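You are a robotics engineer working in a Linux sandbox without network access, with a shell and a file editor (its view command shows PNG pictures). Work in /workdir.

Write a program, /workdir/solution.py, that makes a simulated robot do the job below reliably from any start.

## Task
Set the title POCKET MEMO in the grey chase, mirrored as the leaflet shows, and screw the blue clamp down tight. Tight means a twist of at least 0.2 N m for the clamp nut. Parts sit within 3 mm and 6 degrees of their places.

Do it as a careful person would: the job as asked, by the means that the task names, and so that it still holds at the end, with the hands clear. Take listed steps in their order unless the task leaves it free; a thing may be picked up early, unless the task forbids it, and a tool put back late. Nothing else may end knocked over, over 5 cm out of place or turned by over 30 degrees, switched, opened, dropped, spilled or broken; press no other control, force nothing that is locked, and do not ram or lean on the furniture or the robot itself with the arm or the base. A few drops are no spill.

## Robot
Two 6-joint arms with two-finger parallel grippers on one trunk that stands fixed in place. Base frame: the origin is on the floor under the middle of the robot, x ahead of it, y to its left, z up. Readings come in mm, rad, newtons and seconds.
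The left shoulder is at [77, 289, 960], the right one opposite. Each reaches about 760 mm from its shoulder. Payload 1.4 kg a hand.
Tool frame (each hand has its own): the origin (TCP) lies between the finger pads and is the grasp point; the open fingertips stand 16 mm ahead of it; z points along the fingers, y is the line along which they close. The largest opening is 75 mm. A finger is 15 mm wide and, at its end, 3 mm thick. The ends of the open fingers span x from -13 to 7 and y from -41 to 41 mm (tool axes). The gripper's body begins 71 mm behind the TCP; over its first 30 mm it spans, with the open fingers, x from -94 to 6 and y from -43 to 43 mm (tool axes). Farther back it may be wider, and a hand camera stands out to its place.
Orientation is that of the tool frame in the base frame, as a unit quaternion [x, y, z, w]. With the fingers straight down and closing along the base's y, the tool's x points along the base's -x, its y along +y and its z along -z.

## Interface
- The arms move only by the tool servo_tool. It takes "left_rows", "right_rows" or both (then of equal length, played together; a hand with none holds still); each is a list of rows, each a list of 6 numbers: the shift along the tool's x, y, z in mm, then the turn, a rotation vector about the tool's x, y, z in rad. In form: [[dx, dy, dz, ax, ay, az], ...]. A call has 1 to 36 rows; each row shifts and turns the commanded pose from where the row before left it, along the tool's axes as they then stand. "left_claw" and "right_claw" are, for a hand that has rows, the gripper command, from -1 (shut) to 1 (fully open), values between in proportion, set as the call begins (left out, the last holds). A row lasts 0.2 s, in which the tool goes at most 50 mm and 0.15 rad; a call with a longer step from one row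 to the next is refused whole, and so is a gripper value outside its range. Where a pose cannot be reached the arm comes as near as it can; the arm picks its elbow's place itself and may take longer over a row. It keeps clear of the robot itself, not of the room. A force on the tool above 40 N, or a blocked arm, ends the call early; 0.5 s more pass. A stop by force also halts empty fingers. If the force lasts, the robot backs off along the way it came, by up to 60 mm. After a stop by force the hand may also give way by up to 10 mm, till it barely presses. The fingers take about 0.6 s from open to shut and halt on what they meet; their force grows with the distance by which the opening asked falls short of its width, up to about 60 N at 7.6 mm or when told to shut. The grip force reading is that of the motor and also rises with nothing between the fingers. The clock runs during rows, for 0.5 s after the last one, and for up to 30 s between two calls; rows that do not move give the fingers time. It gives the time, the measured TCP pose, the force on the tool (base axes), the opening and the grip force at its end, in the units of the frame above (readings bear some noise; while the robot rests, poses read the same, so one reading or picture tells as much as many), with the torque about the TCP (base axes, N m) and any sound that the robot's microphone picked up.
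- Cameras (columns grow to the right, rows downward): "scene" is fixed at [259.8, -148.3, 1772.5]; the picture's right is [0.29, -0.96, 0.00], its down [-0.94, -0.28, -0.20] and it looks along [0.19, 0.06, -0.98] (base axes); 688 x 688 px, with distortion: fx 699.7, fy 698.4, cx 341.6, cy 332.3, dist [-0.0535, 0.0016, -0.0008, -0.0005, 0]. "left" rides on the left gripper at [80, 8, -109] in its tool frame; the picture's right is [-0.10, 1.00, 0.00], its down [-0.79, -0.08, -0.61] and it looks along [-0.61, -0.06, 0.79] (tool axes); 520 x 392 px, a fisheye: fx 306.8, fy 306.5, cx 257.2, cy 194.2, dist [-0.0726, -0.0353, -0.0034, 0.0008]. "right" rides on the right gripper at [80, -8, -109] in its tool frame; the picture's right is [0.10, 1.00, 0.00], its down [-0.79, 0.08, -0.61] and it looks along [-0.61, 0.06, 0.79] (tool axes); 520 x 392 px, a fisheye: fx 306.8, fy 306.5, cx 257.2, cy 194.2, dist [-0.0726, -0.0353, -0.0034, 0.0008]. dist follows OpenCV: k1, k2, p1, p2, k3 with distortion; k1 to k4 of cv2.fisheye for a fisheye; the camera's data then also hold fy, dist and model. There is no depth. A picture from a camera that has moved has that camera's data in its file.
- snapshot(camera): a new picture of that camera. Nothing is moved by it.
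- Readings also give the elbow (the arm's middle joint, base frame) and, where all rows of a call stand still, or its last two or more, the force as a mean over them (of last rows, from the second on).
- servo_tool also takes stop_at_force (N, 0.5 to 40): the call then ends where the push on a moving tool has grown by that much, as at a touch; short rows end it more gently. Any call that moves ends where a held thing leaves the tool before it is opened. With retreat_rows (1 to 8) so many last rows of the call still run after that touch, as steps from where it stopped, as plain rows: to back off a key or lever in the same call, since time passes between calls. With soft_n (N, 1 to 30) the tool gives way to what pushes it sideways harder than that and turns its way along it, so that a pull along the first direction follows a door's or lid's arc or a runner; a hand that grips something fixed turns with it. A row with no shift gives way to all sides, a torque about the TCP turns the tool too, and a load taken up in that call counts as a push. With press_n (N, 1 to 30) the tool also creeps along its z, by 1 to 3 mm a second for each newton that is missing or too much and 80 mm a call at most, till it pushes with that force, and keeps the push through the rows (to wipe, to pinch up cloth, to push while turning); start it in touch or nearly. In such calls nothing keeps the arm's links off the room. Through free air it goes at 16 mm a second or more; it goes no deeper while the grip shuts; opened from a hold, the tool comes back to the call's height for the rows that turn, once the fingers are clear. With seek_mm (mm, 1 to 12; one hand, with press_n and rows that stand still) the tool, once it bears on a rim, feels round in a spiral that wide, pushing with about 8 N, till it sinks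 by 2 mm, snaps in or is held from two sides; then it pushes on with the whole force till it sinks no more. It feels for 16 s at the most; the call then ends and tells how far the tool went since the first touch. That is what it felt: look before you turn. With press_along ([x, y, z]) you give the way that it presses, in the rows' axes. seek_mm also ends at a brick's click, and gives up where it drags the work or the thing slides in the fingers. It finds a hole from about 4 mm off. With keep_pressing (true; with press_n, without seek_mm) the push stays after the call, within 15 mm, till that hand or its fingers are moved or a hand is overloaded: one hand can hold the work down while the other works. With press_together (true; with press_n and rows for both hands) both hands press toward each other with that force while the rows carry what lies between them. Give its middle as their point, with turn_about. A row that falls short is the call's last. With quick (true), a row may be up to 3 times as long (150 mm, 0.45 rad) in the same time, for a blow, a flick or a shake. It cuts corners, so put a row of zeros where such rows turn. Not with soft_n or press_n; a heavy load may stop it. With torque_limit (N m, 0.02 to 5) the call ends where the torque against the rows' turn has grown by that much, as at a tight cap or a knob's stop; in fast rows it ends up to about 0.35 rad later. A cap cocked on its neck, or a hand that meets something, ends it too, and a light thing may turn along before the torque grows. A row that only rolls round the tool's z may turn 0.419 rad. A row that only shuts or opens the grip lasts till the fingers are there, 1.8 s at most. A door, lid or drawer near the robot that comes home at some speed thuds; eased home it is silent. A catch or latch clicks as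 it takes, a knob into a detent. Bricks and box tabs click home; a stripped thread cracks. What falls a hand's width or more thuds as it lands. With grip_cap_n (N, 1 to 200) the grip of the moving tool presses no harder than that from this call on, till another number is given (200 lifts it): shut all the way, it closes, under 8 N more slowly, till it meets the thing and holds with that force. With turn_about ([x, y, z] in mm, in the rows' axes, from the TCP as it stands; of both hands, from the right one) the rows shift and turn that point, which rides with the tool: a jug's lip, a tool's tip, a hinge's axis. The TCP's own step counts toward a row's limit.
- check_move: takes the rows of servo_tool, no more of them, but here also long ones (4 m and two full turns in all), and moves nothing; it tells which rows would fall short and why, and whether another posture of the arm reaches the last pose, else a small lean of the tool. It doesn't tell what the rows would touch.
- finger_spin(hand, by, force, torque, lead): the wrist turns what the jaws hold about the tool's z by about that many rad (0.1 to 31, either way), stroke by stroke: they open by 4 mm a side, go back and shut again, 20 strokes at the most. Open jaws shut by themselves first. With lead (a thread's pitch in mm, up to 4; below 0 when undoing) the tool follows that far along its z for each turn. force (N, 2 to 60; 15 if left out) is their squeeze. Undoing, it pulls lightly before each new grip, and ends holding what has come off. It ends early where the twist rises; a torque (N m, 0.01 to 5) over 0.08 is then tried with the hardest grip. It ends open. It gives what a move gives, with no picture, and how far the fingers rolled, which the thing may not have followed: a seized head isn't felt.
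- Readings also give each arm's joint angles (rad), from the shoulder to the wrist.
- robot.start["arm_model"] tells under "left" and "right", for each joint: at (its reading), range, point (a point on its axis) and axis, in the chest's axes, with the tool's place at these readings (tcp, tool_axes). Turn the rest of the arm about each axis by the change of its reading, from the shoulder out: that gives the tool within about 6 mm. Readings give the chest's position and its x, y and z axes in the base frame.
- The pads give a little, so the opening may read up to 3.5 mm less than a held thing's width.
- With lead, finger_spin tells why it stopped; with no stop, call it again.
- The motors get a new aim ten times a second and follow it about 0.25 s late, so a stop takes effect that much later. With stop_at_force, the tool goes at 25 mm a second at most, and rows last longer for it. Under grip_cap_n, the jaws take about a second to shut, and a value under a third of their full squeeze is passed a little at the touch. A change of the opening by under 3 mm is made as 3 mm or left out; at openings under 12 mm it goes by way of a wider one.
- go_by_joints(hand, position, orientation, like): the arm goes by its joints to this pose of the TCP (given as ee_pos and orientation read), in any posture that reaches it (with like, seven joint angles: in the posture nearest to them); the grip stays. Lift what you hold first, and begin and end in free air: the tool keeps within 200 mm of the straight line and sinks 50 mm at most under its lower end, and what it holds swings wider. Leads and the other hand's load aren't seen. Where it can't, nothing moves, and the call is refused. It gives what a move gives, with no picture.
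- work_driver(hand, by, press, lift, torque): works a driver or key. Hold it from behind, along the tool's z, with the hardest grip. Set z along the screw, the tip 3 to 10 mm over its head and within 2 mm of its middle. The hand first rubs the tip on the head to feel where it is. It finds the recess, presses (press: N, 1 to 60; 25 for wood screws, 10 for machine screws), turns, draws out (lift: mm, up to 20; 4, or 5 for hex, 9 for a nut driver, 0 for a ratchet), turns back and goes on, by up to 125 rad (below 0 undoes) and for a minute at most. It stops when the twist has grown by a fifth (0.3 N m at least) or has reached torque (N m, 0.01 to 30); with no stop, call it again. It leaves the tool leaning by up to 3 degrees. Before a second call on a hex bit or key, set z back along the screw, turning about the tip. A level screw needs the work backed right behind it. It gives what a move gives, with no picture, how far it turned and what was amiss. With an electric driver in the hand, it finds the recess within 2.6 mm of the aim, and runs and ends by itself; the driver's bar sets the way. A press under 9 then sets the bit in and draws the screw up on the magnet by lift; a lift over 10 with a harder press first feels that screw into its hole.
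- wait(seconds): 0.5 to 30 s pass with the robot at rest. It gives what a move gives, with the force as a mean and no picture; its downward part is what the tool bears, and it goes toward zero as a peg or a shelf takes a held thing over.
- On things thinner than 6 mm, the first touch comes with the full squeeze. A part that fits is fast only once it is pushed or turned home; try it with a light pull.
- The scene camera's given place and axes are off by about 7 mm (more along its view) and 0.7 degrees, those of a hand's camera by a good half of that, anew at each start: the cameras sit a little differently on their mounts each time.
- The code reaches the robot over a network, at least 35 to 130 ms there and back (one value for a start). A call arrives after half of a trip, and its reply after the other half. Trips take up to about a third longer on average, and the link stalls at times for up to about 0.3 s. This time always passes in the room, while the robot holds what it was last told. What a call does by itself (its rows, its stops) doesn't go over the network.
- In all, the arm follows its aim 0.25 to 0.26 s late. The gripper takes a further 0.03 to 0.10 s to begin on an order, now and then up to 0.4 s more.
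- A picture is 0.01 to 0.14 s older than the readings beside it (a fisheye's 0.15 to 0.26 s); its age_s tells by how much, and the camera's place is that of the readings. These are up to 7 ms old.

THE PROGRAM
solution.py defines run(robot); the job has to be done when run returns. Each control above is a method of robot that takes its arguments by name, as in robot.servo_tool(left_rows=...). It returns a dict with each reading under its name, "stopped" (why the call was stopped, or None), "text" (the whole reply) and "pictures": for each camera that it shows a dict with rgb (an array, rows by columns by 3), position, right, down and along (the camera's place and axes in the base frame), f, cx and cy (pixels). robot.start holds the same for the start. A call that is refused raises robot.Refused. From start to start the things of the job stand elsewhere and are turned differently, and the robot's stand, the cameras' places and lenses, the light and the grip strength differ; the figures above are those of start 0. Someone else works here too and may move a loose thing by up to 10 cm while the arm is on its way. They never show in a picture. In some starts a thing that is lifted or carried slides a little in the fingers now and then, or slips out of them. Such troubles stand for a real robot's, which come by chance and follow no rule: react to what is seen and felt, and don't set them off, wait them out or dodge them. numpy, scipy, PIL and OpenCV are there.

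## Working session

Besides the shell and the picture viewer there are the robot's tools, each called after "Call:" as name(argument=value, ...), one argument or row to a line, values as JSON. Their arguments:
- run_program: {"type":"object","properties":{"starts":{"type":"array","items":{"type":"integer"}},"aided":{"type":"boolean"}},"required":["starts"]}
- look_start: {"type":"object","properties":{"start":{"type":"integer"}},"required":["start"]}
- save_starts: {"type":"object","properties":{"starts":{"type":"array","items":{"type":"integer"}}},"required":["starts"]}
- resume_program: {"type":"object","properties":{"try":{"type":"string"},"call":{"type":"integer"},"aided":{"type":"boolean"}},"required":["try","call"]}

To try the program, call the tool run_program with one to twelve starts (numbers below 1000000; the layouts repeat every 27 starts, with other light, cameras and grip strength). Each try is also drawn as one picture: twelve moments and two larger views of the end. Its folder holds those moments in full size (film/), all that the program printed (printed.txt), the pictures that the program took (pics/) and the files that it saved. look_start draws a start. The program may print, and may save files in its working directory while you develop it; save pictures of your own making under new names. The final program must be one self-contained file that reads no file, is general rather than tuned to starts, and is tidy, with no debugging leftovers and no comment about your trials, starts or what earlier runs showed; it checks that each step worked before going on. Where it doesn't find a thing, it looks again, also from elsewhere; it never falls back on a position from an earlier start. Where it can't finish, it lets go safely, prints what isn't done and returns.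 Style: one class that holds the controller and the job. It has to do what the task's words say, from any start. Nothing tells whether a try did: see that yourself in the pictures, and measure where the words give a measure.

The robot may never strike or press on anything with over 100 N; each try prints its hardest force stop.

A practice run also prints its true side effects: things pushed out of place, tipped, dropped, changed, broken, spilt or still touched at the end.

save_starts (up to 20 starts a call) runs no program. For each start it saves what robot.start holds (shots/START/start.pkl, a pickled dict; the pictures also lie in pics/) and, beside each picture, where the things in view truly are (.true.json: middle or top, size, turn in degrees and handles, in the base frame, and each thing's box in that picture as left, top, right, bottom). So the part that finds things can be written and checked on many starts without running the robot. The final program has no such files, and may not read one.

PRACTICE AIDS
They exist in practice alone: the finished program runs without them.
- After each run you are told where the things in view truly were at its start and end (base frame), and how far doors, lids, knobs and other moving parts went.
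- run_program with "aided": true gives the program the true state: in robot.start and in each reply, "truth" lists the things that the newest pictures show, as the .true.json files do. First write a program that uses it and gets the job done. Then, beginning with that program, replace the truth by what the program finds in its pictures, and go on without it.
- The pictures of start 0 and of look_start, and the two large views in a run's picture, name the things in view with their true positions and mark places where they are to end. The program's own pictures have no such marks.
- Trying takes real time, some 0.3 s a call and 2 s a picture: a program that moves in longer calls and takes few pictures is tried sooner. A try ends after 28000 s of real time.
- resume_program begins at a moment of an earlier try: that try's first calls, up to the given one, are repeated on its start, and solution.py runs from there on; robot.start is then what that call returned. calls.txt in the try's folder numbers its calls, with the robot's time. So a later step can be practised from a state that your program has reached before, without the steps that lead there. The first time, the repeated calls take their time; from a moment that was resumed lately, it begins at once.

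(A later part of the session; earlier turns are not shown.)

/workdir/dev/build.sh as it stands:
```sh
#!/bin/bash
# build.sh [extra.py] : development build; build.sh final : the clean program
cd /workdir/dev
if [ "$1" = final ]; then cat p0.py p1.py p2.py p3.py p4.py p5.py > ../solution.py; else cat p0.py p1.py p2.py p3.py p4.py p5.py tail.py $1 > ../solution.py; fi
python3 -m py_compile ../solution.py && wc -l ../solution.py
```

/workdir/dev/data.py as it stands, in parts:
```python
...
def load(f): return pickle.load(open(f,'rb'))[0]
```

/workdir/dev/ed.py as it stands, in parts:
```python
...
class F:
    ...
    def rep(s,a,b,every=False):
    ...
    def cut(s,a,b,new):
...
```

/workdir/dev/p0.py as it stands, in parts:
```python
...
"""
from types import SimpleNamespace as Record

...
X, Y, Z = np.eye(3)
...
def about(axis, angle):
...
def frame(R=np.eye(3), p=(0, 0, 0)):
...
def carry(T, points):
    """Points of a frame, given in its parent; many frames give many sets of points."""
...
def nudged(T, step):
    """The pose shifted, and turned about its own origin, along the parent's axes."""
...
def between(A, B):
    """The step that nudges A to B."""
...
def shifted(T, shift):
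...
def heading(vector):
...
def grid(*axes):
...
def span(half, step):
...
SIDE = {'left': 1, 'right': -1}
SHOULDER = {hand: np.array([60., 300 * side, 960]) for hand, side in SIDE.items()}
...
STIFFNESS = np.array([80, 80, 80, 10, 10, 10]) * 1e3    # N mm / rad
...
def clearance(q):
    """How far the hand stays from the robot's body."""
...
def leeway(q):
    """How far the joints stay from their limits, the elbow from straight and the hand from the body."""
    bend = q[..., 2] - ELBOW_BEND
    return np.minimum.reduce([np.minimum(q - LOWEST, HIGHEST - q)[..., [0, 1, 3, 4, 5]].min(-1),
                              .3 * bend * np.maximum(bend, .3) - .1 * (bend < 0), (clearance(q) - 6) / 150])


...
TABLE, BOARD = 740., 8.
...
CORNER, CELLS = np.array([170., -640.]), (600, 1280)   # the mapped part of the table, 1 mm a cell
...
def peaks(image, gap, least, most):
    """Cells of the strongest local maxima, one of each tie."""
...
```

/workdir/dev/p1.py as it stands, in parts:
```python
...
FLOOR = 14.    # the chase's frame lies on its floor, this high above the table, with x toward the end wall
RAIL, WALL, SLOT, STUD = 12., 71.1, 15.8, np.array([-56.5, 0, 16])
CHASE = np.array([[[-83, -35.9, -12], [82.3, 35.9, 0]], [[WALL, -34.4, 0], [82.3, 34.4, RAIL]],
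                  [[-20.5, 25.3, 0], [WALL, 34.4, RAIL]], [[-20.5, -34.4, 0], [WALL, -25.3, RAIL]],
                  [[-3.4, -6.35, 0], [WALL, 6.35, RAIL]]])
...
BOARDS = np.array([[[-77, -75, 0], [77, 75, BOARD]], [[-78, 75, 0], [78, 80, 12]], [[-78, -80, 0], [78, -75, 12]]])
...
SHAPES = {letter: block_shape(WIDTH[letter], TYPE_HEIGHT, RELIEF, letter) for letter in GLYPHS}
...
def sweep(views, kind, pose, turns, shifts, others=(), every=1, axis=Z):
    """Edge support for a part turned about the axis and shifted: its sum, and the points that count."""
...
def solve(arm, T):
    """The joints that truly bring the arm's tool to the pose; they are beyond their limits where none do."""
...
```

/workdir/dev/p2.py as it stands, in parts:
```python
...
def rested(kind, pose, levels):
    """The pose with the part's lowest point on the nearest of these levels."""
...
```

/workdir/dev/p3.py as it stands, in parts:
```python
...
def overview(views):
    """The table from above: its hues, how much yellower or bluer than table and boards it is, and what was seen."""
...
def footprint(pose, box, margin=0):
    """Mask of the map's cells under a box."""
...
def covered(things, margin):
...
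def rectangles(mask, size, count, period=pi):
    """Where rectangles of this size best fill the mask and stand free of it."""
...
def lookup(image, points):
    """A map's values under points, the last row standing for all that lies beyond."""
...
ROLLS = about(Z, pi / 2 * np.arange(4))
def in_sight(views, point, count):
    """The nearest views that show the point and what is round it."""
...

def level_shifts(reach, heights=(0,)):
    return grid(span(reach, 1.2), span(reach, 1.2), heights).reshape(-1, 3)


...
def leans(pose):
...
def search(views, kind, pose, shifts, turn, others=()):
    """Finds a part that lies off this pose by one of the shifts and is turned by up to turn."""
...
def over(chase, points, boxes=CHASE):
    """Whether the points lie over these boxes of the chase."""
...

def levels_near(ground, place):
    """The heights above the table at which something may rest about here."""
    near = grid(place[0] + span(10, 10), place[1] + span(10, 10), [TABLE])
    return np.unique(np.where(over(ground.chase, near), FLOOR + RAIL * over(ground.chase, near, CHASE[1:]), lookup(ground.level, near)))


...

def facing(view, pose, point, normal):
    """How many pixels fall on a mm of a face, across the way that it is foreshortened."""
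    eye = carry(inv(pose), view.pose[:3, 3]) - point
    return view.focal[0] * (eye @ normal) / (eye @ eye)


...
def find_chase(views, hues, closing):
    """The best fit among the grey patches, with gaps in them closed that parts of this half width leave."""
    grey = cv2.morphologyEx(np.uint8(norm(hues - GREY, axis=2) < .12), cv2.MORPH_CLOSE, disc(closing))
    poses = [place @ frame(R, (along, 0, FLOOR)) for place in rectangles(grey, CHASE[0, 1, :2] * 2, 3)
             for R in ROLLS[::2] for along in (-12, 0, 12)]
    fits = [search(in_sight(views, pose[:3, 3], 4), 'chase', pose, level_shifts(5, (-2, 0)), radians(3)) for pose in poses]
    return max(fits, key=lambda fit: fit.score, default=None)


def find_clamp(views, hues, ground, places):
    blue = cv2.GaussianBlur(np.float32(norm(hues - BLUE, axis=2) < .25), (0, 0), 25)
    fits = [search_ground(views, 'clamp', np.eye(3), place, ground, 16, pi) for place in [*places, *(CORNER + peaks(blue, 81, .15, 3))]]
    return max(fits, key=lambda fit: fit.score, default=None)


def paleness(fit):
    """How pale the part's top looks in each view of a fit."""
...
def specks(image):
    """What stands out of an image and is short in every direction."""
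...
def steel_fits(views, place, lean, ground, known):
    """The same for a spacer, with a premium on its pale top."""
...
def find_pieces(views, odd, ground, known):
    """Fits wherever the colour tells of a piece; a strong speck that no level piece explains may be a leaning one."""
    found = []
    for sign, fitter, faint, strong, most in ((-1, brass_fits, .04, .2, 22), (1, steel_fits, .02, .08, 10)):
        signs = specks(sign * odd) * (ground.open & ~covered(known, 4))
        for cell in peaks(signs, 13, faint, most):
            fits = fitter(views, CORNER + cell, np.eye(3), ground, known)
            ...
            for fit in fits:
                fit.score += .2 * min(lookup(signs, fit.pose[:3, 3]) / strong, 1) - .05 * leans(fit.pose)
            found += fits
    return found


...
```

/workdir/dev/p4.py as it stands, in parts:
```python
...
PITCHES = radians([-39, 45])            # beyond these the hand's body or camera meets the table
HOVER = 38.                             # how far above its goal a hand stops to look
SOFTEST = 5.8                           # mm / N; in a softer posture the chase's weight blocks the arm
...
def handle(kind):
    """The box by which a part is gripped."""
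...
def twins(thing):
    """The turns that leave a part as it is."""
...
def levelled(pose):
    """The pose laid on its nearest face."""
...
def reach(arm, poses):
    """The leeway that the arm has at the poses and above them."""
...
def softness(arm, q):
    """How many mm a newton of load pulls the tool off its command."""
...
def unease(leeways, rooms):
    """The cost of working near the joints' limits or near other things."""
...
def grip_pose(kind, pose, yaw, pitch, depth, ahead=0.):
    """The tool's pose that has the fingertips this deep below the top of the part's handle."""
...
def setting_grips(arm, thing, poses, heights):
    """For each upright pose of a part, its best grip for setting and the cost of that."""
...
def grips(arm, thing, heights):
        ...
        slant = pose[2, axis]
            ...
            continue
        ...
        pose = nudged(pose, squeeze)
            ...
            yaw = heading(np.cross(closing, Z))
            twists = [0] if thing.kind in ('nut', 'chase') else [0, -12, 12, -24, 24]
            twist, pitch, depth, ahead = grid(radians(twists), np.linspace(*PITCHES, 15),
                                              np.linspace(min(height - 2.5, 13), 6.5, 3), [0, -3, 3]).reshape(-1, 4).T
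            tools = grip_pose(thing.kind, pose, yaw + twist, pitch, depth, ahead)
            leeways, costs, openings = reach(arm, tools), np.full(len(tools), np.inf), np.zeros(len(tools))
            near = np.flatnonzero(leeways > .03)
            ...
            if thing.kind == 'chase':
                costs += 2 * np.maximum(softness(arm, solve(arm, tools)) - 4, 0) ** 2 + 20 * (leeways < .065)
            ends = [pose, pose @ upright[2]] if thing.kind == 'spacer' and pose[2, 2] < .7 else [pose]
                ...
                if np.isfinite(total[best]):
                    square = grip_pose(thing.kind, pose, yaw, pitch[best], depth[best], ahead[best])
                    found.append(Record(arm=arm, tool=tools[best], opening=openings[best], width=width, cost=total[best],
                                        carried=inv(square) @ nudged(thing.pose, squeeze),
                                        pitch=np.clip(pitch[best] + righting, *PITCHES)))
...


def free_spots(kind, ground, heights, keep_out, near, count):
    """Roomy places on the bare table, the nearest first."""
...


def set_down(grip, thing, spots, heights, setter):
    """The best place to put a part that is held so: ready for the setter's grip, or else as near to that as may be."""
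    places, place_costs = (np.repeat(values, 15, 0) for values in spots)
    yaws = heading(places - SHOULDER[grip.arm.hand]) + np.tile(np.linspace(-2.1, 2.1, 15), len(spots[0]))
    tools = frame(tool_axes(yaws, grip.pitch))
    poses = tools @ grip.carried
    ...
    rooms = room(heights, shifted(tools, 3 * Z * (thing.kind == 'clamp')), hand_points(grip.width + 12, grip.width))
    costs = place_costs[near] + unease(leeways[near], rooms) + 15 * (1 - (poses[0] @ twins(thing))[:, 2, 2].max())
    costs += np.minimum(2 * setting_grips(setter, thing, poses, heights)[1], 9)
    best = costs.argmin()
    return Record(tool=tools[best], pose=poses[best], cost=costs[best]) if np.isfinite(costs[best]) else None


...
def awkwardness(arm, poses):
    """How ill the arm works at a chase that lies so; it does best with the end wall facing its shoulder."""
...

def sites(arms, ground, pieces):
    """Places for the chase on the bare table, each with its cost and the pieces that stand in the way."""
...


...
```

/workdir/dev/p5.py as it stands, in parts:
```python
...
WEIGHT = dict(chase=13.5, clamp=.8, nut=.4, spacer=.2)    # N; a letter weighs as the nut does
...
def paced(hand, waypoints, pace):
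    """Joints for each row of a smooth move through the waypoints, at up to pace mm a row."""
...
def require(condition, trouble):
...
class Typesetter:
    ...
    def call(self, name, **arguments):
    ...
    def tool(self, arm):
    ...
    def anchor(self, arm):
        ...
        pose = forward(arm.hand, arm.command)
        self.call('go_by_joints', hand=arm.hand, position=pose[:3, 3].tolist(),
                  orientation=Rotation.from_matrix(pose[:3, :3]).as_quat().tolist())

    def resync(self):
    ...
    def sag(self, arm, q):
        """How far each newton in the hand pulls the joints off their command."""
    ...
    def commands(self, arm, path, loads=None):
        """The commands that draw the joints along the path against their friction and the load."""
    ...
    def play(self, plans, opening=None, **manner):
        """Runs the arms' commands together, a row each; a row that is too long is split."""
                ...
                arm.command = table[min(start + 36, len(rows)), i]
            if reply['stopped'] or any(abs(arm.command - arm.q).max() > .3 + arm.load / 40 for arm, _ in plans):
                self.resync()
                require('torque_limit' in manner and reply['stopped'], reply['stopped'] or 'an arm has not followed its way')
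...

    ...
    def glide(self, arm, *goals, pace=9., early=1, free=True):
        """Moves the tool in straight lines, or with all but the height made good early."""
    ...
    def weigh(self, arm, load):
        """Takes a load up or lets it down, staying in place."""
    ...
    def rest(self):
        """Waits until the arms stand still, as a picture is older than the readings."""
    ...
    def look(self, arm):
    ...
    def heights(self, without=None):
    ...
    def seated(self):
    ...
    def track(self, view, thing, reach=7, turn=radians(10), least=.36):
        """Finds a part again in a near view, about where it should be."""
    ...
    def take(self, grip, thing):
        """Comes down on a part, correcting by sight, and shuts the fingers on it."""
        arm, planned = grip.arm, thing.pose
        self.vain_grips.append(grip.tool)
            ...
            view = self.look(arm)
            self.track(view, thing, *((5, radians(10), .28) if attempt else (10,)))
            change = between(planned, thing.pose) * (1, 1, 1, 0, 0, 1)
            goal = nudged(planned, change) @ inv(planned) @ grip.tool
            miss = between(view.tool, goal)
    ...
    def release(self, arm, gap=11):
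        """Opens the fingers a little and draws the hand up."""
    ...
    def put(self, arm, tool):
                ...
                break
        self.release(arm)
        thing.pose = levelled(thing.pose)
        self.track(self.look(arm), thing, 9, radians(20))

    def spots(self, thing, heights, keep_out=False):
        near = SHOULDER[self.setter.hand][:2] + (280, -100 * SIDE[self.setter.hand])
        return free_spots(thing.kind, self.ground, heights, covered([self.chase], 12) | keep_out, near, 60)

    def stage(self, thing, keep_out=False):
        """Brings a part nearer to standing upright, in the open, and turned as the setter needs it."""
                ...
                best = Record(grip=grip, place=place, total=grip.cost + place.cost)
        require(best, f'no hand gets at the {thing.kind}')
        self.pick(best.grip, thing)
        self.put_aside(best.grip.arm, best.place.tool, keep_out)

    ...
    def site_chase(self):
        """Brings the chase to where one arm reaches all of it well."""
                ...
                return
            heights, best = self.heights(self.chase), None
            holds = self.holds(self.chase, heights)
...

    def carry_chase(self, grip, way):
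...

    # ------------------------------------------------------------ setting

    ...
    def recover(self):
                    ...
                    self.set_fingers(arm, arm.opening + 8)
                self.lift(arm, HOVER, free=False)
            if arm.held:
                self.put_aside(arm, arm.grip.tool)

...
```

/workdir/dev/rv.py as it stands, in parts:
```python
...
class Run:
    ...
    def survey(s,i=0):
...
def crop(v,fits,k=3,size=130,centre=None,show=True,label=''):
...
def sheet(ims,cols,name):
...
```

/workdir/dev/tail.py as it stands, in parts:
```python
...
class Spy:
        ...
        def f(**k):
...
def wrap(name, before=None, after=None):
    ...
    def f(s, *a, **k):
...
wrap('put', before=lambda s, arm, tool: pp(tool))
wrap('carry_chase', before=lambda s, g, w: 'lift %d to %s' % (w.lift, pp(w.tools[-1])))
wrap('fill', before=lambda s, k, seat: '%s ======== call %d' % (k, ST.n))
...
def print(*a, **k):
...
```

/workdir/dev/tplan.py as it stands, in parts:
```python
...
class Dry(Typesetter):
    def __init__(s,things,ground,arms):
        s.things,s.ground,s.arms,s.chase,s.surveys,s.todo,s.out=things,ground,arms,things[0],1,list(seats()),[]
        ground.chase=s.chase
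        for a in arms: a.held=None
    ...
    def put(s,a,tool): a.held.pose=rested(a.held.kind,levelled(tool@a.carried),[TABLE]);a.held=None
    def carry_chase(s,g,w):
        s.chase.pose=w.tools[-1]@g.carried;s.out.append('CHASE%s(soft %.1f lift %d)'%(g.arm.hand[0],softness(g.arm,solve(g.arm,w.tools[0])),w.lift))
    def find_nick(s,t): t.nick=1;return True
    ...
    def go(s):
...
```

```bash
cd /workdir/dev; cat > a.py <<'EOF'
from rv import *
R=Run('031_start4');V,things,g,arms=R.survey(1)
arm=arms[0]
for x,yaw in ((554,-73),(575,-73),(590,-73),(554,-110),(575,-110),(554,-50),(590,-50),(620,-20)):
    pose=frame(about(Z,radians(yaw)),(x,56,754))
    turn, pitch, lean = grid([0, pi], np.linspace(*PITCHES, 15), span(.4, .05)).reshape(-1, 3).T
    square = grip_pose('chase', pose, heading(pose[:3, 0]) + turn, pitch, 7.5)
    rail = carry(pose, handle('chase').mean(0) + 2 * Z)
    tools = frame(about(pose[:3, 0], lean), rail) @ shifted(square, -rail)
    lw=reach(arm,tools);so=softness(arm,solve(arm,tools))
    print(x,yaw,norm(rail[:2]-SHOULDER['left'][:2]).round(),end=': ')
    for l in np.arange(0,.41,.05):
        m=(abs(abs(lean)-l)<.01)&(lw>.04)
        if m.any(): i=np.flatnonzero(m)[so[m].argmin()];print('l%.2f p%.0f s%.1f;'%(l,np.degrees(pitch[i]),so[i]),end=' ')
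    print()
print([(t.kind,t.pose[:2,3].round().tolist()) for t in things])
EOF
python3 a.py
```

```text
554 -73 556.0: l0.00 p27 s6.2; l0.05 p27 s6.0; l0.10 p33 s6.2; l0.15 p33 s6.0; l0.20 p39 s6.2; l0.25 p9 s6.0; l0.30 p9 s6.2; l0.35 p3 s6.0; l0.40 p3 s6.2; 
575 -73 575.0: l0.00 p33 s6.9; l0.05 p33 s6.7; l0.10 p39 s6.9; l0.15 p39 s6.6; l0.20 p45 s6.8; l0.25 p45 s6.6; l0.30 p15 s7.0; l0.35 p9 s6.7; l0.40 p9 s6.9; 
590 -73 589.0: l0.00 p39 s7.5; l0.05 p39 s7.3; l0.10 p27 s7.1; l0.15 p45 s7.2; l0.20 p21 s7.2; l0.25 p21 s7.5; l0.30 p15 s7.2; l0.35 p15 s7.4; l0.40 p9 s7.1; 
554 -110 552.0: l0.15 p15 s5.6; l0.20 p27 s5.7; l0.25 p33 s5.8; l0.30 p39 s6.0; l0.35 p45 s6.1; l0.40 p45 s6.3; 
575 -110 571.0: l0.20 p9 s6.2; l0.25 p21 s6.4; l0.30 p33 s6.4; l0.35 p39 s6.5; l0.40 p45 s6.6; 
554 -50 558.0: l0.00 p21 s6.0; l0.05 p21 s5.9; l0.10 p21 s6.3; l0.15 p27 s6.2; l0.20 p15 s5.9; l0.25 p27 s6.0; l0.30 p15 s6.1; l0.35 p15 s6.2; l0.40 p33 s6.2; 
590 -50 591.0: l0.00 p33 s7.8; l0.05 p27 s7.2; l0.10 p27 s7.4; l0.15 p33 s7.3; l0.20 p27 s7.7; l0.25 p39 s7.6; l0.30 p21 s7.2; l0.35 p39 s7.2; l0.40 p39 s7.1; 
620 -20 619.0: l0.00 p33 s8.4; l0.05 p33 s8.3; l0.10 p33 s8.3; l0.15 p33 s8.2; l0.20 p33 s8.4; l0.25 p33 s8.4; l0.30 p33 s8.4; l0.35 p33 s8.4; l0.40 p33 s8.4; 
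[('chase', [555.0, 56.0]), ('clamp', [656.0, 325.0]), ('T', [481.0, -111.0]), ('F', [470.0, -177.0]), ('P', [623.0, -143.0]), ('O', [496.0, -58.0]), ('E', [551.0, -217.0]), ('M', [443.0, 238.0]), ('K', [312.0, 52.0]), ('spacer', [589.0, 279.0]), ('C', [366.0, 4.0]), ('spacer', [367.0, -177.0]), ('R', [477.0, 273.0]), ('E', [651.0, 194.0]), ('M', [503.0, -293.0]), ('O', [332.0, 254.0]), ('nut', [639.0, 54.0])]
```

```bash
cd /workdir/dev; cat > e.py <<'EOF'
from ed import F
with F('p0.py') as f:
    f.rep("(clearance(q) - 6) / 150", "(clearance(q) - 18) / 150")
with F('p3.py') as f:
    f.cut("def levels_near(", "def facing(", '''def levels_near(ground, places):
    """The heights above the table at which something may rest about each of these places."""
    near = places[..., None, :] + level_shifts(4, step=4)
    return np.where(over(ground.chase, near), FLOOR + RAIL * over(ground.chase, near, CHASE[1:]), lookup(ground.level, near))


def search_ground(views, kind, R, place, ground, reach, turn, others=()):
    """Finds a part that rests in this attitude on the table, a board or the chase."""
    pose, shifts = rested(kind, frame(R, [*place[:2], 0]), [TABLE]), level_shifts(reach)
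    shifts = np.unique((shifts[:, None] + levels_near(ground, pose[:3, 3] + shifts)[..., None] * Z).reshape(-1, 3), axis=0)
    return search(in_sight(views, pose[:3, 3] + shifts.min(0) * Z, 5), kind, pose, shifts, turn, others)


''')
    f.rep('''def level_shifts(reach, heights=(0,)):
    return grid(span(reach, 1.2), span(reach, 1.2), heights)''', '''def level_shifts(reach, heights=(0,), step=1.2):
    return grid(span(reach, step), span(reach, step), heights)''')
with F('p4.py') as f:
    f.rep("twists = [0] if thing.kind in ('nut', 'chase') else [0, -12, 12, -24, 24]", "twists = dict(nut=[0], chase=span(16, 8)).get(thing.kind, span(24, 12))")
    f.rep("""            tools = grip_pose(thing.kind, pose, yaw + twist, pitch, depth, ahead)
""", """            squares, middle = grip_pose(thing.kind, pose, yaw, pitch, depth, ahead), carry(pose, box.mean(0))
            tools = frame(about(pose[:3, 0] if thing.kind == 'chase' else Z, twist), middle) @ shifted(squares, -middle)
""")
    f.rep("- 4, 0) ** 2 + 20 * (leeways < .065)", "- 4, 0) ** 2 + 20 * (leeways < .065) + 200 * twist ** 2")
    f.rep("""                    square = grip_pose(thing.kind, pose, yaw, pitch[best], depth[best], ahead[best])
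""", "")
    f.rep("carried=inv(square) @", "carried=inv(squares[best]) @")
    f.rep("""    costs = place_costs[near] + unease(leeways[near], rooms) + 15 * (1 - (poses[0] @ twins(thing))[:, 2, 2].max())
    costs += np.minimum(2 * setting_grips(setter, thing, poses, heights)[1], 9)
""", """    costs = place_costs[near] + unease(leeways[near], rooms) + 11 * (1 - (poses[0] @ twins(thing))[:, 2, 2].max())
    costs += np.minimum(2 * setting_grips(setter, thing, poses, heights)[1], 9)
    costs += 3 * (poses[:, :3, 2] * about(Z, heading(poses[:, :3, 3] - SHOULDER[setter.hand]))[..., 0]).sum(1) ** 2
""")
    f.rep('''    """The best place to put a part that is held so: ready for the setter's grip, or else as near to that as may be."""''',
          '''    """The best place to put a part that is held so: ready for the setter's grip, or else lying across its arm."""''')
    f.cut("def sites(", None, '''def on_bare_table(ground, poses, margin):
    """Whether a chase at these poses has that much bare table round it."""
    body = grid(*[np.linspace(-half, half, 15) for half in CHASE[0, 1, :2] + margin], [0]).reshape(-1, 3)
    return lookup(ground.bare, carry(poses, body)).all(-1)


def in_the_way(pieces, poses):
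    """The pieces that a chase at one of these poses would come too near to."""
    return [piece for piece in pieces if (abs(carry(inv(poses), piece.pose[:3, 3])[..., :2])
                                          < CHASE[0, 1, :2] + norm(SHAPES[piece.kind].high[:2]) + 14).all(-1).any()]


def sites(arms, ground, pieces):
    """Places for the chase, each with its cost and the pieces that stand in the way."""
    for arm in arms:
        swing, out, askew = grid(radians(np.arange(-25, 61, 4)), np.arange(290, 411, 15), span(3, .2)).reshape(-1, 3).T
        swing = swing * -SIDE[arm.hand]
        places = SHOULDER[arm.hand] * (1, 1, 0) + about(Z, swing)[..., 0] * out[:, None] + (TABLE + FLOOR) * Z
        poses = frame(about(Z, swing + askew + pi), places)
        poses = poses[on_bare_table(ground, poses, 12)]
        for pose, cost in zip(poses, awkwardness(arm, poses)):
            blockers = in_the_way(pieces, pose)
            yield Record(pose=pose, blockers=blockers, cost=cost + 1.5 * len(blockers))


def haul(holds, chase, places, heights):
    """The best way to carry the chase to one of the sites, clear of all; None if there is none."""
    body, start, best = grid(span(90, 9), span(43, 8.6), [0]).reshape(-1, 3), levelled(chase.pose), None
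    holds = [grip for grip in holds if softness(grip.arm, solve(grip.arm, grip.tool)) < SOFTEST]
    for site in sorted(places, key=lambda site: site.cost):
        if best and site.cost > best.cost - 3:
            break
        step = between(start, site.pose)
        for grip, turn in product(holds, (step[5], step[5] - np.sign(step[5]) * 2 * pi)):
            poses = nudged(start, np.linspace(0, 1, 25)[:, None] * np.r_[step[:2], 0, 0, 0, turn])
            lift = lookup(heights[..., -1], carry(poses, body)).max() - TABLE + 20
            cost = site.cost + grip.cost + lift / 20 + norm(step[:2]) / 150 + abs(turn) / 3
            if not best or cost < best.cost:
                tools = poses @ inv(start) @ grip.tool
                path = solve(grip.arm, shifted(tools, lift * Z))
                if min(leeway(path).min(), reach(grip.arm, tools[-1])) > .05 and softness(grip.arm, path).max() < SOFTEST:
                    best = Record(grip=grip, tools=tools, lift=lift, end=site.pose, blockers=site.blockers, cost=cost)
    return best


def tug(holds, chase, ground, pieces):
    """The best way to draw a chase that lies too far out to be lifted nearer over the table; None if there is none."""
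    start, ways = levelled(chase.pose), []
    for grip, swerve, length in product(holds, span(1.2, .15), range(50, 131, 20)):
        inward = about(Z, heading(SHOULDER[grip.arm.hand] - start[:3, 3]) + swerve)[:, 0]
        poses = shifted(start, np.outer(np.linspace(0, length, 9), inward))
        tools = poses @ inv(start) @ grip.tool
        path, blockers = solve(grip.arm, tools), in_the_way(pieces, poses[3:])
        first, last = softness(grip.arm, path[[0, -1]])
        if on_bare_table(ground, poses[1:], 3).all() and leeway(path).min() > .03 and last < first - .4:
            cost = grip.cost / 4 + 5 * max(last, 4.5) + 1.5 * len(blockers)
            ways.append(Record(grip=grip, tools=tools, lift=0, end=poses[-1], blockers=blockers, cost=cost))
    return min(ways, key=lambda way: way.cost, default=None)
''')
with F('p0.py') as f:
    f.rep("from types import", "from itertools import product\nfrom types import")
with F('p5.py') as f:
    f.cut("            heights, best = self.heights(self.chase), None", "    # ------------------------------------------------------------ setting", '''            heights, pieces = self.heights(self.chase), [thing for thing in self.things[1:] if thing.seat is None]
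            holds = self.holds(self.chase, heights)
            way = haul(holds, self.chase, sites(self.arms, self.ground, pieces), heights)
            if not way and self.seated():
                return
            way = way or tug(holds, self.chase, self.ground, pieces)
            require(way, "the chase can't be brought within reach")
            self.setter = min(self.arms, key=lambda arm: awkwardness(arm, way.end))
            if way.blockers:
                self.stage(way.blockers[0], footprint(way.end, CHASE[0], 22))
            else:
                self.move_chase(way)
        require(False, "the chase doesn't come to its place")

    def hoist(self, arm, tool):
        """Raises the chase until the tool is at this pose, and learns its weight by the arm's sag."""
        for _ in range(3):
            self.glide(arm, tool, pace=6)
            lack = tool[2, 3] - self.tool(arm)[2, 3]
            arm.load += lack / (self.sag(arm, arm.q) ** 2 @ STIFFNESS)
            require(7 < arm.load < 22, "the chase doesn't come up")
            if lack < 4:
                break

    def move_chase(self, way):
        """Carries the chase, or draws it over the table with half of its weight in the hand."""
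        arm, tools = way.grip.arm, shifted(way.tools, way.lift * Z)
        self.take(way.grip, self.chase)
        self.weigh(arm, WEIGHT['chase'] * (1 if way.lift else .5))
        if way.lift:
            self.hoist(arm, tools[0])
        self.play([(arm, self.commands(arm, paced(arm.hand, np.vstack([arm.q - arm.play, solve(arm, tools[1:])]), 18 if way.lift else 6)))])
        self.glide(arm, way.tools[-1], pace=5)
        self.leave(arm, 14, radians(7))

''')
    f.rep("""        self.release(arm)
        thing.pose = levelled(thing.pose)
        self.track(self.look(arm), thing, 9, radians(20))
""", """        self.leave(arm, 9, radians(20))

    def leave(self, arm, reach, turn):
        \"\"\"Lets go of what stands on the table, and sees where it has come to rest.\"\"\"
        thing = arm.held
        self.release(arm)
        thing.pose = rested(thing.kind, levelled(thing.pose), [TABLE])
        self.track(self.look(arm), thing, reach, turn)
""")
    f.rep("""            self.track(view, thing, *((5, radians(10), .28) if attempt else (10,)))
            change = between(planned, thing.pose) * (1, 1, 1, 0, 0, 1)
""", """            thing.pose = seen
            self.track(view, thing, *((6, radians(10), .28) if attempt else (10,)))
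            seen, change = seen if down else thing.pose, between(planned, thing.pose) * (1, 1, 1, 0, 0, 1)
""")
    f.rep("arm, planned = grip.arm, thing.pose", "arm, planned, seen = grip.arm, thing.pose, thing.pose")
    f.rep("""        self.call('go_by_joints', hand=arm.hand, position=pose[:3, 3].tolist(),
                  orientation=Rotation.from_matrix(pose[:3, :3]).as_quat().tolist())
""", """        with suppress(self.robot.Refused):
            self.call('go_by_joints', hand=arm.hand, position=pose[:3, 3].tolist(),
                      orientation=Rotation.from_matrix(pose[:3, :3]).as_quat().tolist())
""")
    f.rep("""            if reply['stopped'] or any(abs(arm.command - arm.q).max() > .3 + arm.load / 40 for arm, _ in plans):
""", """            astray = any(abs(arm.command - arm.q).max() > .3 + arm.load / 40 for arm, _ in plans)
            if reply['stopped'] or astray or 'out of reach' in reply['text']:
""")
    f.rep("""                self.lift(arm, HOVER, free=False)
""", """                self.glide(arm, shifted(self.tool(arm), (max(25 - clearance(arm.q), 0), 0, HOVER)), free=False)
""")
with F('p0.py') as f:
    f.rep("from itertools import product\n", "from contextlib import suppress\nfrom itertools import product\n")
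with F('tail.py') as f:
    f.rep("wrap('carry_chase', before=lambda s, g, w:", "wrap('move_chase', before=lambda s, w:")
with F('tplan.py') as f:
    f.rep("def carry_chase(s,g,w):\n        s.chase.pose=w.tools[-1]@g.carried;", "def move_chase(s,w):\n        g=w.grip;s.chase.pose=w.end;")
    f.rep("ground.chase=s.chase", "ground.chase=s.chase;s.vain_grips=[]")
EOF
cat ed.py; python3 e.py; python3 tplan.py new
```

```text
"""tiny editor: with F('p5.py') as f: f.rep(a,b); f.cut(a,b,new)"""
class F:
    def __init__(s,n): s.n='/workdir/dev/'+n; s.s=open(s.n).read()
    def __enter__(s): return s
    def __exit__(s,e,*a):
        if e is None: open(s.n,'w').write(s.s)
    def rep(s,a,b,every=False):
        assert s.s.count(a)==1 or every and a in s.s,(s.s.count(a),a)
        s.s=s.s.replace(a,b)
    def cut(s,a,b,new):
        i=s.s.index(a); j=s.s.index(b,i) if b else len(s.s); s.s=s.s[:i]+new+s.s[j:]
0 17 14s CHASEr(soft 5.0 lift 43) Pr! Or! id Cr3 Cr! Kr1 Kr! Er1 Er! Tr2 Tr! spr! Mr2 Mr! El2 Er! Ml2 Mr! Or! spr4 spr! clr3 clr! nur2 nur!
1 17 15s clr1 CHASEl(soft 4.1 lift 42) Pr! Or! Cr2 Cr! Kl1 Kr! Er! Tl1 Tr! spr3 spr! Ml2 Mr! Er2 Er! Ml2 Mr! Ol2 Or! spl2 spr! clr! nur2 nur!
3 17 17s CHASEr(soft 4.0 lift 42) Pr! id Or3 Or! Cr! Kr2 Kr! Er2 Er! Tr! spr! Mr2 Mr! Er3 Er! Mr2 Mr! id Or3 Or! spr! clr2 clr! nur2 nur!
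4 17 9s CHASEl(soft 4.0 lift 50) Pr2 Pr! Or2 Or! Cr1 Cr! Kr! Er2 Er! Tr1 Tr! spr! Mr! El2 Er! Mr3 Mr! Or2 Or! FAIL no hand gets at the spacer
5 16 12s CHASEl(soft 3.3 lift 43) Pl3 Pl! Ol1 Ol! Cr2 Cl! Kl2 Kl! El2 El! Tl! spl2 spl! Ml2 Ml! El2 El! Mr3 Ml! Ol1 Ol! spr8 spl! cll! nul!
6 17 10s CHASEl(soft 4.4 lift 43) Pl2 Pl! Ol! Cl! Kl3 Kl! El1 El! Tl5 Tl! spl! Mr1 Ml! El2 El! Ml5 Ml! Ol3 Ol! spl! cll2 cll! nul!
7 17 16s Ol2 El1 CHASEr(soft 5.5 lift 43) Pl! Ol! Cr1 Cl! Kl2 Kl! El! Tl4 Tl! spl! Ml2 Ml! El2 El! Ml2 Ml! Or2 Ol! spl2 spl! cll2 cll! nul!
10 17 10s CHASEr(soft 3.2 lift 20) Pr3 Pr! Or2 Or! Cr2 Cr! Kr2 Kr! Er! Tl4 Tr! spr! Mr! Er! Ml2 Mr! id Or4 Or1 Or! spr2 spr! clr2 clr! nur!
11 17 11s CHASEr(soft 4.1 lift 39) Pr2 Pl! Ol2 Ol! Cl3 Cl! Kl2 Kl! El! Tr2 Tl! spl! Ml1 Ml! El1 El! Ml2 Ml! Ol3 Ol! spl2 spl! cll1 cll! nul!
12 17 15s El1 CHASEl(soft 4.6 lift 42) Pl! Ol! Cl! Kl2 Kl! El! Tl2 Tl! spl! Ml1 Ml! El! Ml2 Ml! id Ol3 Ol! spl! cll2 cll! nul2 nul!
15 17 16s Mr1 CHASEr(soft 4.2 lift 39) Pr1 Pr! Ol1 Or! Cr2 Cr! Kl2 Kr! Er1 Er! id Tl3 Tl4 Tr! spr! Mr! Er2 Er! Ml1 Mr! Ol2 Or! spr2 spr! clr2 clr! nur!
16 17 18s CHASEr(soft 4.1 lift 32) Pr2 Pl! Or2 Ol! Cr2 Cl! Kr2 Kl! El2 El! Tl! spl2 spl! Ml2 Ml! Er2 El! Ml2 Ml! Ol3 Ol! spr2 spl! cll2 cll! nur2 nul!
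17 17 14s CHASEl(soft 3.7 lift 42) Pr2 Pl! Or1 Ol! Cr2 Cl! Kl2 Kl! El1 El! Tl2 Tl! spl! Mr2 Ml! El2 El! Ml2 Ml! id Or8 Ol1 Ol! spl2 spl! cll2 cll! nur2 nul!
19 17 10s Pr1 Pl! Or2 Ol! Cr2 Cl! Kl! El! Tl3 Tl! spl! Ml2 Ml! El! Ml2 Ml! Ol2 Ol! spl2 spl! cll2 cll! nur2 nul!
22 17 18s spr1 CHASEl(soft 4.7 lift 20) id Pl8 Pl! Ol1 Ol! Cl3 Cl! Kl1 Kl! El2 El! Tl! spr1 spl! Ml! El2 El! Ml2 Ml! Ol2 Ol! spl2 spl! cll! nur2 nul!
23 16 7s Pr1 Pl! Ol1 Ol! Cl! Kl2 Kl! El! Tl2 Tl! spl2 spl! Ml! El! Ml2 Ml! Ol2 Ol! spl2 spl! clr3 cll! nul!
24 17 12s CHASEr(soft 3.5 lift 43) Pl2 Pl! Ol1 Ol! Cl2 Cl! Kl! El1 El! Tl2 Tl! spl! Mr2 Ml! Er2 El! id Ml3 Ml4 Ml! Ol1 Ol! spr1 spl! cll2 cll! nul!
25 17 12s CHASEl(soft 3.4 lift 20) Pr2 Pl! Ol2 Ol! Cl2 Cl! Kl2 Kl! Er1 El! id id Tl3 Tl4 Tl! spl! Ml! El3 El! Ml2 Ml! Ol2 Ol! spl2 spl! clr2 cll! nul!
26 17 20s CHASEl(soft 3.8 lift 20) Pl2 Pl! Ol2 Ol! Cr2 Cl! Kl1 Kl! El! id Tl2 Tr5 Tl! spl2 spl! Ml2 Ml! El2 El! Mr2 Ml! Ol2 Ol! spl2 spl! cll2 cll! nul2 nul!
```

```bash
cd /workdir/dev; cat > a.py <<'EOF'
from tplan import *
l=pickle.load(open('plans.pkl','rb'))[4]
d=Dry(*l)
try: d.go()
except RuntimeError as e: print(e)
for t in d.things:
    if t.seat is None: print(t.kind,t.pose[:3,3],np.degrees(heading(t.pose[:3,0])),t.pose[2,:3])
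t=[t for t in d.things if t.kind=='spacer' and t.seat is None][0]
h=d.heights(t);sp=d.spots(t,h);print(len(sp[0]),sp[0][:60:6])
for g in d.holds(t,h): print(g.arm.hand,g.cost,g.pitch,set_down(g,t,sp,h,d.setter))
print(d.chase.pose[:3,3])
EOF
python3 a.py
```

```text
no hand gets at the spacer
chase [ 322.13 -116.46  754.  ] -145.0 [0. 0. 1.]
clamp [656.3  326.26 749.14] 92.5150969899778 [-0.  0.  1.]
F [ 470.35 -176.87  759.64] -86.16941014158255 [0. 0. 1.]
R [477.52 273.14 759.29] -91.01398133979008 [-0.  0.  1.]
spacer [354.63 393.05 747.8 ] 89.86354992202801 [-0.  1. -0.]
nut [639.75  54.25 746.33] 0.0020933381770438645 [0. 0. 1.]
60 [[ 352. -252.  740.]
 [ 324. -280.  740.]
 [ 352. -196.  740.]
 [ 352. -308.  740.]
 [ 464. -280.  740.]
 [ 436. -308.  740.]
 [ 240. -224.  740.]
 [ 548. -280.  740.]
 [ 240.    0.  740.]
 [ 520. -308.  740.]]
[ 322.13 -116.46  754.  ]
```

```bash
cd /workdir/dev; cat > a.py <<'EOF'
from rv import *
R=Run('031_start4')
for i in range(len(R.surveys)):
    print(i,[(t.kind,t.pose[:3,3].round().tolist()) for t in R.surveys[i][3] if t.kind=='spacer'],len(R.surveys[i][3]))
V,things,g,arms=R.survey(0)
hues,odd,seen=overview(V)
for v in V: v.ground=g
known=things[:2]
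signs=specks(odd)*(g.open&~covered(known,4))
ims=[]
for cell in peaks(signs,13,.02,10):
    fits=steel_fits(V,CORNER+cell,np.eye(3),g,known);f=max(fits,key=lambda f:f.score)
    print(CORNER+cell,'%.3f'%signs[tuple(cell)],[round(x.score,2) for x in fits],np.percentile(paleness(f),[10,50,90]) if f.marks else '')
    if f.marks: ims.append(crop(f.marks[0].view,[f],3,70,label='%.2f'%f.score))
for p in ((590,280),(368,-175)): print(p,lookup(specks(odd),np.array([*p,0])),lookup(g.open,np.array([*p,0])))
sheet(ims,5,'r')
EOF
python3 a.py
```

```text
0 [('spacer', [367.0, -176.0, 750.0]), ('spacer', [355.0, 393.0, 748.0])] 17
1 [('spacer', [589.0, 279.0, 750.0]), ('spacer', [367.0, -177.0, 750.0])] 17
2 [('spacer', [590.0, 279.0, 750.0]), ('spacer', [367.0, -176.0, 749.0])] 17
3 [('spacer', [367.0, -177.0, 750.0]), ('spacer', [590.0, 279.0, 749.0])] 17
4 [('spacer', [367.0, -176.0, 749.0]), ('spacer', [590.0, 280.0, 749.0])] 17
5 [('spacer', [367.0, -177.0, 750.0]), ('spacer', [589.0, 279.0, 750.0])] 17
6 [('spacer', [590.0, 279.0, 750.0]), ('spacer', [367.0, -176.0, 749.0])] 17
7 [('spacer', [367.0, -177.0, 750.0]), ('spacer', [590.0, 279.0, 750.0])] 17
8 [('spacer', [590.0, 280.0, 749.0]), ('spacer', [367.0, -177.0, 749.0])] 17
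[626. 350.] 0.118 [np.float64(0.27), np.float64(0.18), np.float64(-0.17)] [0.17 0.21 0.45]
[ 369. -175.] 0.110 [np.float64(0.73), np.float64(0.55), np.float64(-0.1)] [0.13 0.14 0.18]
[594. 279.] 0.109 [np.float64(0.66), np.float64(0.53), np.float64(0.07)] [0.11 0.14 0.16]
[274. 614.] 0.098 [np.float64(0.22), np.float64(0.15), np.float64(0.27)] [0.05 0.22 0.29]
[345. 504.] 0.050 [np.float64(-0.02), np.float64(-0.05), np.float64(0.0)] [-0.3   0.04  0.16]
[505. 342.] 0.044 [np.float64(0.09), np.float64(0.1), np.float64(0.1)] [0.   0.06 0.11]
[356. 393.] 0.029 [np.float64(0.28), np.float64(0.8), np.float64(0.7)] [0.17 0.2  0.24]
[ 512. -293.] 0.028 [np.float64(0.31), np.float64(0.16), np.float64(-0.0)] [-0.09  0.06  0.12]
[478. -91.] 0.025 [np.float64(-0.17), np.float64(-0.13), np.float64(-0.1)] [-0.24  0.    0.07]
[441. -68.] 0.024 [np.float64(-0.23), np.float64(-0.2), np.float64(-0.19)] [-0.04 -0.    0.04]
(590, 280) 0.09466482 True
(368, -175) 0.10925266 True
```

View /workdir/v/r.png

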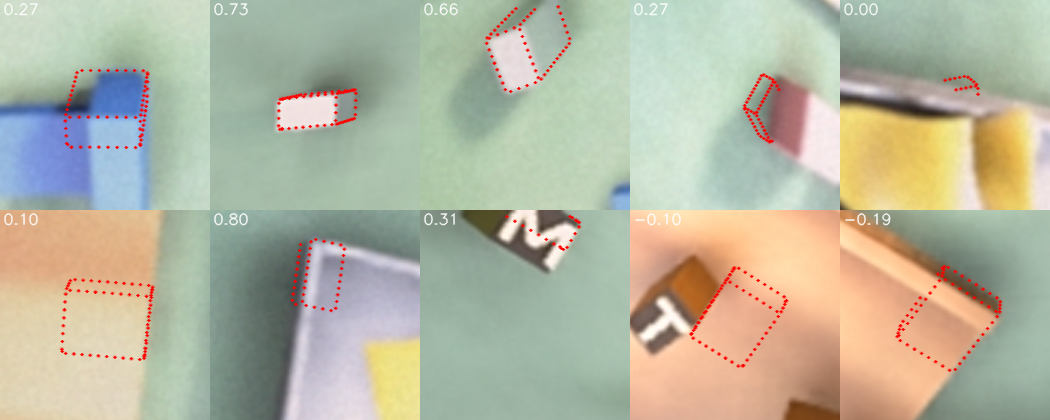

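```bash
cd /workdir/dev; cat > e.py <<'EOF'
from ed import F
with F('p3.py') as f:
    f.rep("""                fit.score += .2 * min(lookup(signs, fit.pose[:3, 3]) / strong, 1) - .05 * leans(fit.pose)
""", """                cluttered = lookup(ground.height, fit.pose[:3, 3] + level_shifts(5, step=5)) > BOARDS[1, 1, 2]
                fit.score += .2 * min(lookup(signs, fit.pose[:3, 3]) / strong, 1) - .05 * leans(fit.pose) - .5 * cluttered.mean()
""")
with F('p4.py') as f:
    f.cut("def free_spots(", "def set_down(", '''def free_spots(kind, ground, heights, keep_out, near):
    """Roomy places on the bare table with their costs, the nearest first."""
    free = ground.bare & ~keep_out & (heights[..., 0] <= TABLE)
    gap = cv2.distanceTransform(np.uint8(np.pad(free[1:], ((1, 0), (0, 0)))), cv2.DIST_L2, 5)
    spots = grid(np.arange(240, 640, 28), span(448, 28), [TABLE]).reshape(-1, 3)
    spots = spots[lookup(gap, spots) > norm(SHAPES[kind].high) + 14]
    costs = norm(spots[:, :2] - near, axis=1) / 100 + 60 / lookup(gap, spots)
    return spots[np.argsort(costs)], np.sort(costs)


''')
    f.rep("""    places, place_costs = (np.repeat(values, 15, 0) for values in spots)
    yaws = heading(places - SHOULDER[grip.arm.hand]) + np.tile(np.linspace(-2.1, 2.1, 15), len(spots[0]))
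""", """    handy = np.flatnonzero(norm((spots[0] - SHOULDER[grip.arm.hand])[:, :2], axis=1) < 540)[:60]
    places, place_costs = (np.repeat(values[handy], 15, 0) for values in spots)
    yaws = heading(places - SHOULDER[grip.arm.hand]) + np.tile(np.linspace(-2.1, 2.1, 15), len(handy))
""")
with F('p5.py') as f:
    f.rep("keep_out, near, 60)", "keep_out, near)")
    f.rep("""        require(best, f'no hand gets at the {thing.kind}')
""", """        self.phantoms += [] if best else [(thing.kind, thing.pose)]
        require(best, f'no hand gets at the {thing.kind}')
""")
EOF
python3 e.py; cat > a.py <<'EOF'
from tplan import *
R=Run('031_start4');V,things,g,arms=R.survey(1)
import copy
print(lookup(g.height,np.array([355,393,0])+level_shifts(5,step=5)))
for x,y,yaw in ((555,56,-73),(575,56,-90),(575,50,-110),(570,40,-120),(600,40,-20),(560,0,75)):
    T=copy.deepcopy(things);T[0].pose=frame(about(Z,radians(yaw)),(x,y,754))
    if x>560: T=[t for t in T if t.kind!='nut']
    d=Dry(T,g,arms);t=time.time()
    try: d.site_chase()
    except RuntimeError as e: d.out.append('FAIL '+str(e))
    print(x,y,yaw,'%.0fs'%(time.time()-t),d.out,d.chase.pose[:3,3])
EOF
python3 a.py;  ls ../runs | grep -E "^(009|029|031)_" | xargs -P 2 -n 15 python3 tsurvey.py
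```

```text
[ 0. 19. 19.  0. 19. 19.  0. 19. 19.]
555 56 -73 5s ['CHASEl(soft 6.2 lift 0)', 'CHASEl(soft 3.4 lift 43)'] [ 322.13 -116.46  754.  ]
575 56 -90 5s ['CHASEl(soft 6.8 lift 0)', 'CHASEl(soft 4.2 lift 28)'] [398.58 127.48 754.  ]
575 50 -110 4s ['CHASEl(soft 6.6 lift 0)', 'CHASEl(soft 3.8 lift 43)'] [385.22 134.29 754.  ]
029_start22 20s 17  [P t90->block t89] MISS []
009_start108 22s 17  [C t90->block t89] MISS []
029_start25 21s 17  ?chase[456. 120.] [T t90->block t89] [E t90->block t89] MISS ['chase']
009_start111 23s 17  [O t90->block t89] [O t90->block t90] MISS []
009_start113 23s 17  MISS []
029_start3 33s 17  [O t90->block t89] [O t90->block t89] MISS []
009_start115 20s 17  [T t90->block t89] MISS []
029_start6 20s 17  MISS []
009_start118 24s 17  [O t90->block t89] MISS []
029_start7 23s 17  ?R[489. 183.] [T t90->block t89] MISS []
009_start120 24s 17  [O t90->block t89] MISS []
031_start10 23s 17  [O t90->block t89] MISS []
009_start123 25s 17  [T t90->block t89] MISS []
031_start12 24s 17  [O t90->block t89] MISS []
009_start125 29s 17  ?R[495. 231.] [O t90->block t89] MISS []
031_start17 25s 17  [O t90->block t89] MISS []
009_start130 21s 17  MISS []
031_start22 21s 17  [P t90->block t89] MISS []
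009_start132 18s 17  [M t90->block t90] MISS []
031_start24 19s 17  [M t90->block t90] MISS []
009_start133 22s 17  [T t90->block t89] [E t90->block t89] MISS []
031_start25 21s 17  ?chase[455. 119.] [T t90->block t89] [E t90->block t89] MISS ['chase']
009_start134 21s 17  [T t90->block t90] MISS []
031_start26 21s 17  [T t90->block t89] MISS []
029_start0 25s 17  [C t90->block t90] MISS []
031_start4 23s 17  MISS []
029_start12 23s 17  [O t90->block t89] MISS []
031_start5 24s 17  MISS []
031_start7 22s 17  ?R[489. 183.] MISS []
029_start15 24s 17  [T t90->block t89] MISS []Traceback (most recent call last):
  File "/workdir/dev/a.py", line 9, in <module>
    try: d.site_chase()
         ~~~~~~~~~~~~^^
  File "p5", line 500, in site_chase
  File "p5", line 473, in stage
AttributeError: 'Dry' object has no attribute 'phantoms'
```

```bash
cd /workdir/dev; cat > e.py <<'EOF'
from ed import F
with F('p3.py') as f:
    f.cut("    poses = [place @ frame(R, (along, 0, FLOOR))", "def find_clamp(", '''    fits = []
    for place in rectangles(grey, CHASE[0, 1, :2] * 2, 3):
        showing = in_sight(views, place[:3, 3], 4)
        tries = [search(showing, 'chase', place @ frame(R, (along, 0, FLOOR)), level_shifts(5, (-2, 0)), radians(3))
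                 for R in ROLLS[::2] for along in (-12, 0, 12)]
        fits.append(max(tries, key=lambda fit: fit.score + sweep(showing, 'ends', fit.pose, [0], Z[None] * 0)[0].item() / 1000))
    return max(fits, key=lambda fit: fit.score, default=None)


''')
with F('tplan.py') as f: f.rep("s.vain_grips=[]","s.vain_grips=[];s.phantoms=[]")
EOF
python3 e.py; python3 a.py; cat > b.py <<'EOF'
from rv import *
for name in sys.argv[1:]:
    d=glob.glob('/workdir/runs/'+name)[-1]
    if os.path.exists(d+'/ov.pkl') and int(name[:3])<16: V,_,tr,_=pickle.load(open(d+'/ov.pkl','rb'))
    else:
        V=Run(d).survey(0)[0];tr=list({(u['name'],tuple(u['centre'])):u for v in V for u in v.truth if 'centre' in u}.values())
    for v in V: v.ground=None
    c=[u for u in tr if 'chase' in u['name']][0]
    hues,odd,seen=overview(V);f=find_chase(V,hues,0)
    print(name[-8:],'%.2f'%f.score,between(frame(about(Z,radians(c['yaw'])),[*c['centre'][:2],754]),f.pose)[[0,1,2,5]].round(1),end='; ',flush=True)
EOF
ls ../runs | grep -E "^(009|029|031)_" | xargs -P 2 -n 15 python3 b.py
```

```text
[ 0. 19. 19.  0. 19. 19.  0. 19. 19.]
555 56 -73 5s ['CHASEl(soft 6.2 lift 0)', 'CHASEl(soft 3.4 lift 43)'] [ 322.13 -116.46  754.  ]
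575 56 -90 5s ['CHASEl(soft 6.8 lift 0)', 'CHASEl(soft 4.2 lift 28)'] [398.58 127.48 754.  ]
575 50 -110 5s ['CHASEl(soft 6.6 lift 0)', 'CHASEl(soft 3.8 lift 43)'] [385.22 134.29 754.  ]
570 40 -120 8s ['El2', 'CHASEl(soft 6.6 lift 0)', 'CHASEl(soft 5.1 lift 43)'] [ 322.13 -116.46  754.  ]
600 40 -20 5s ['CHASEl(soft 8.2 lift 0)', 'CHASEl(soft 3.8 lift 50)'] [ 322.13 -116.46  754.  ]
560 0 75 3s ["FAIL the chase can't be brought within reach"] [560.   0. 754.]
start108 0.54 [ 0.4 -0.5 -1.6 -0. ]; _start22 0.49 [-1.1  1.1 -1.1 -0. ]; start111 0.54 [-1.1 -1.3 -1.2 -0. ]; _start25 0.39 [-1.2  2.5 -1.2  0. ]; start113 0.47 [ 1.9 -0.2 -1.2 -0. ]; 9_start3 0.45 [-0.5 -0.8 -1.2 -0. ]; start115 0.50 [-0.2  1.2 -1.1  0. ]; 9_start6 0.46 [-0.3  2.2 -1.  -0. ]; start118 0.37 [ 0.1  0.5 -2.4 -0. ]; 9_start7 0.57 [ 0.1  0.6 -1.4  0. ]; start120 0.44 [ 0.   0.7 -1.   0. ]; _start10 0.51 [ 0.8  1.3 -2.1 -0. ]; start123 0.51 [ 1.   1.9 -1.7 -0. ]; _start12 0.40 [-0.6  0.7 -1.1  0. ]; start125 0.42 [ 0.3  0.8 -1.3 -0. ]; _start17 0.45 [ 0.9  0.2 -1.5  0. ]; start130 0.48 [-1.1  1.4 -0.6 -0. ]; _start22 0.47 [-1.2  1.2 -0.9 -0. ]; start132 0.52 [ 0.3 -1.9 -1.   0. ]; start133 0.46 [-1.5  2.1 -0.8  0. ]; _start24 0.54 [ 0.7 -2.5 -1.3  0. ]; start134 0.54 [ 0.4 -1.6 -1.6  0. ]; _start25 0.49 [-1.3  1.7 -1.2 -0. ]; 9_start0 0.52 [ 0.  -0.9 -1.9 -0. ]; _start26 0.52 [ 0.9 -1.  -1.5  0. ]; _start12 0.39 [-0.7  0.7 -1.1  0. ]; 1_start4 0.47 [-0.9 -0.1 -1.5 -0. ]; _start15 0.46 [ 1.   2.2 -1.5 -0. ]; 1_start5 0.53 [ 2.1 -1.1 -1.1 -0. ]; 1_start7 0.55 [ 0.1  0.7 -1.3  0. ]; 
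```

```bash
cd /workdir/dev; sed -i 's/on_bare_table(ground, poses\[1:\], 3)/on_bare_table(ground, poses[1:], 1)/' p4.py; ./build.sh
```

```text
2163 ../solution.py
```

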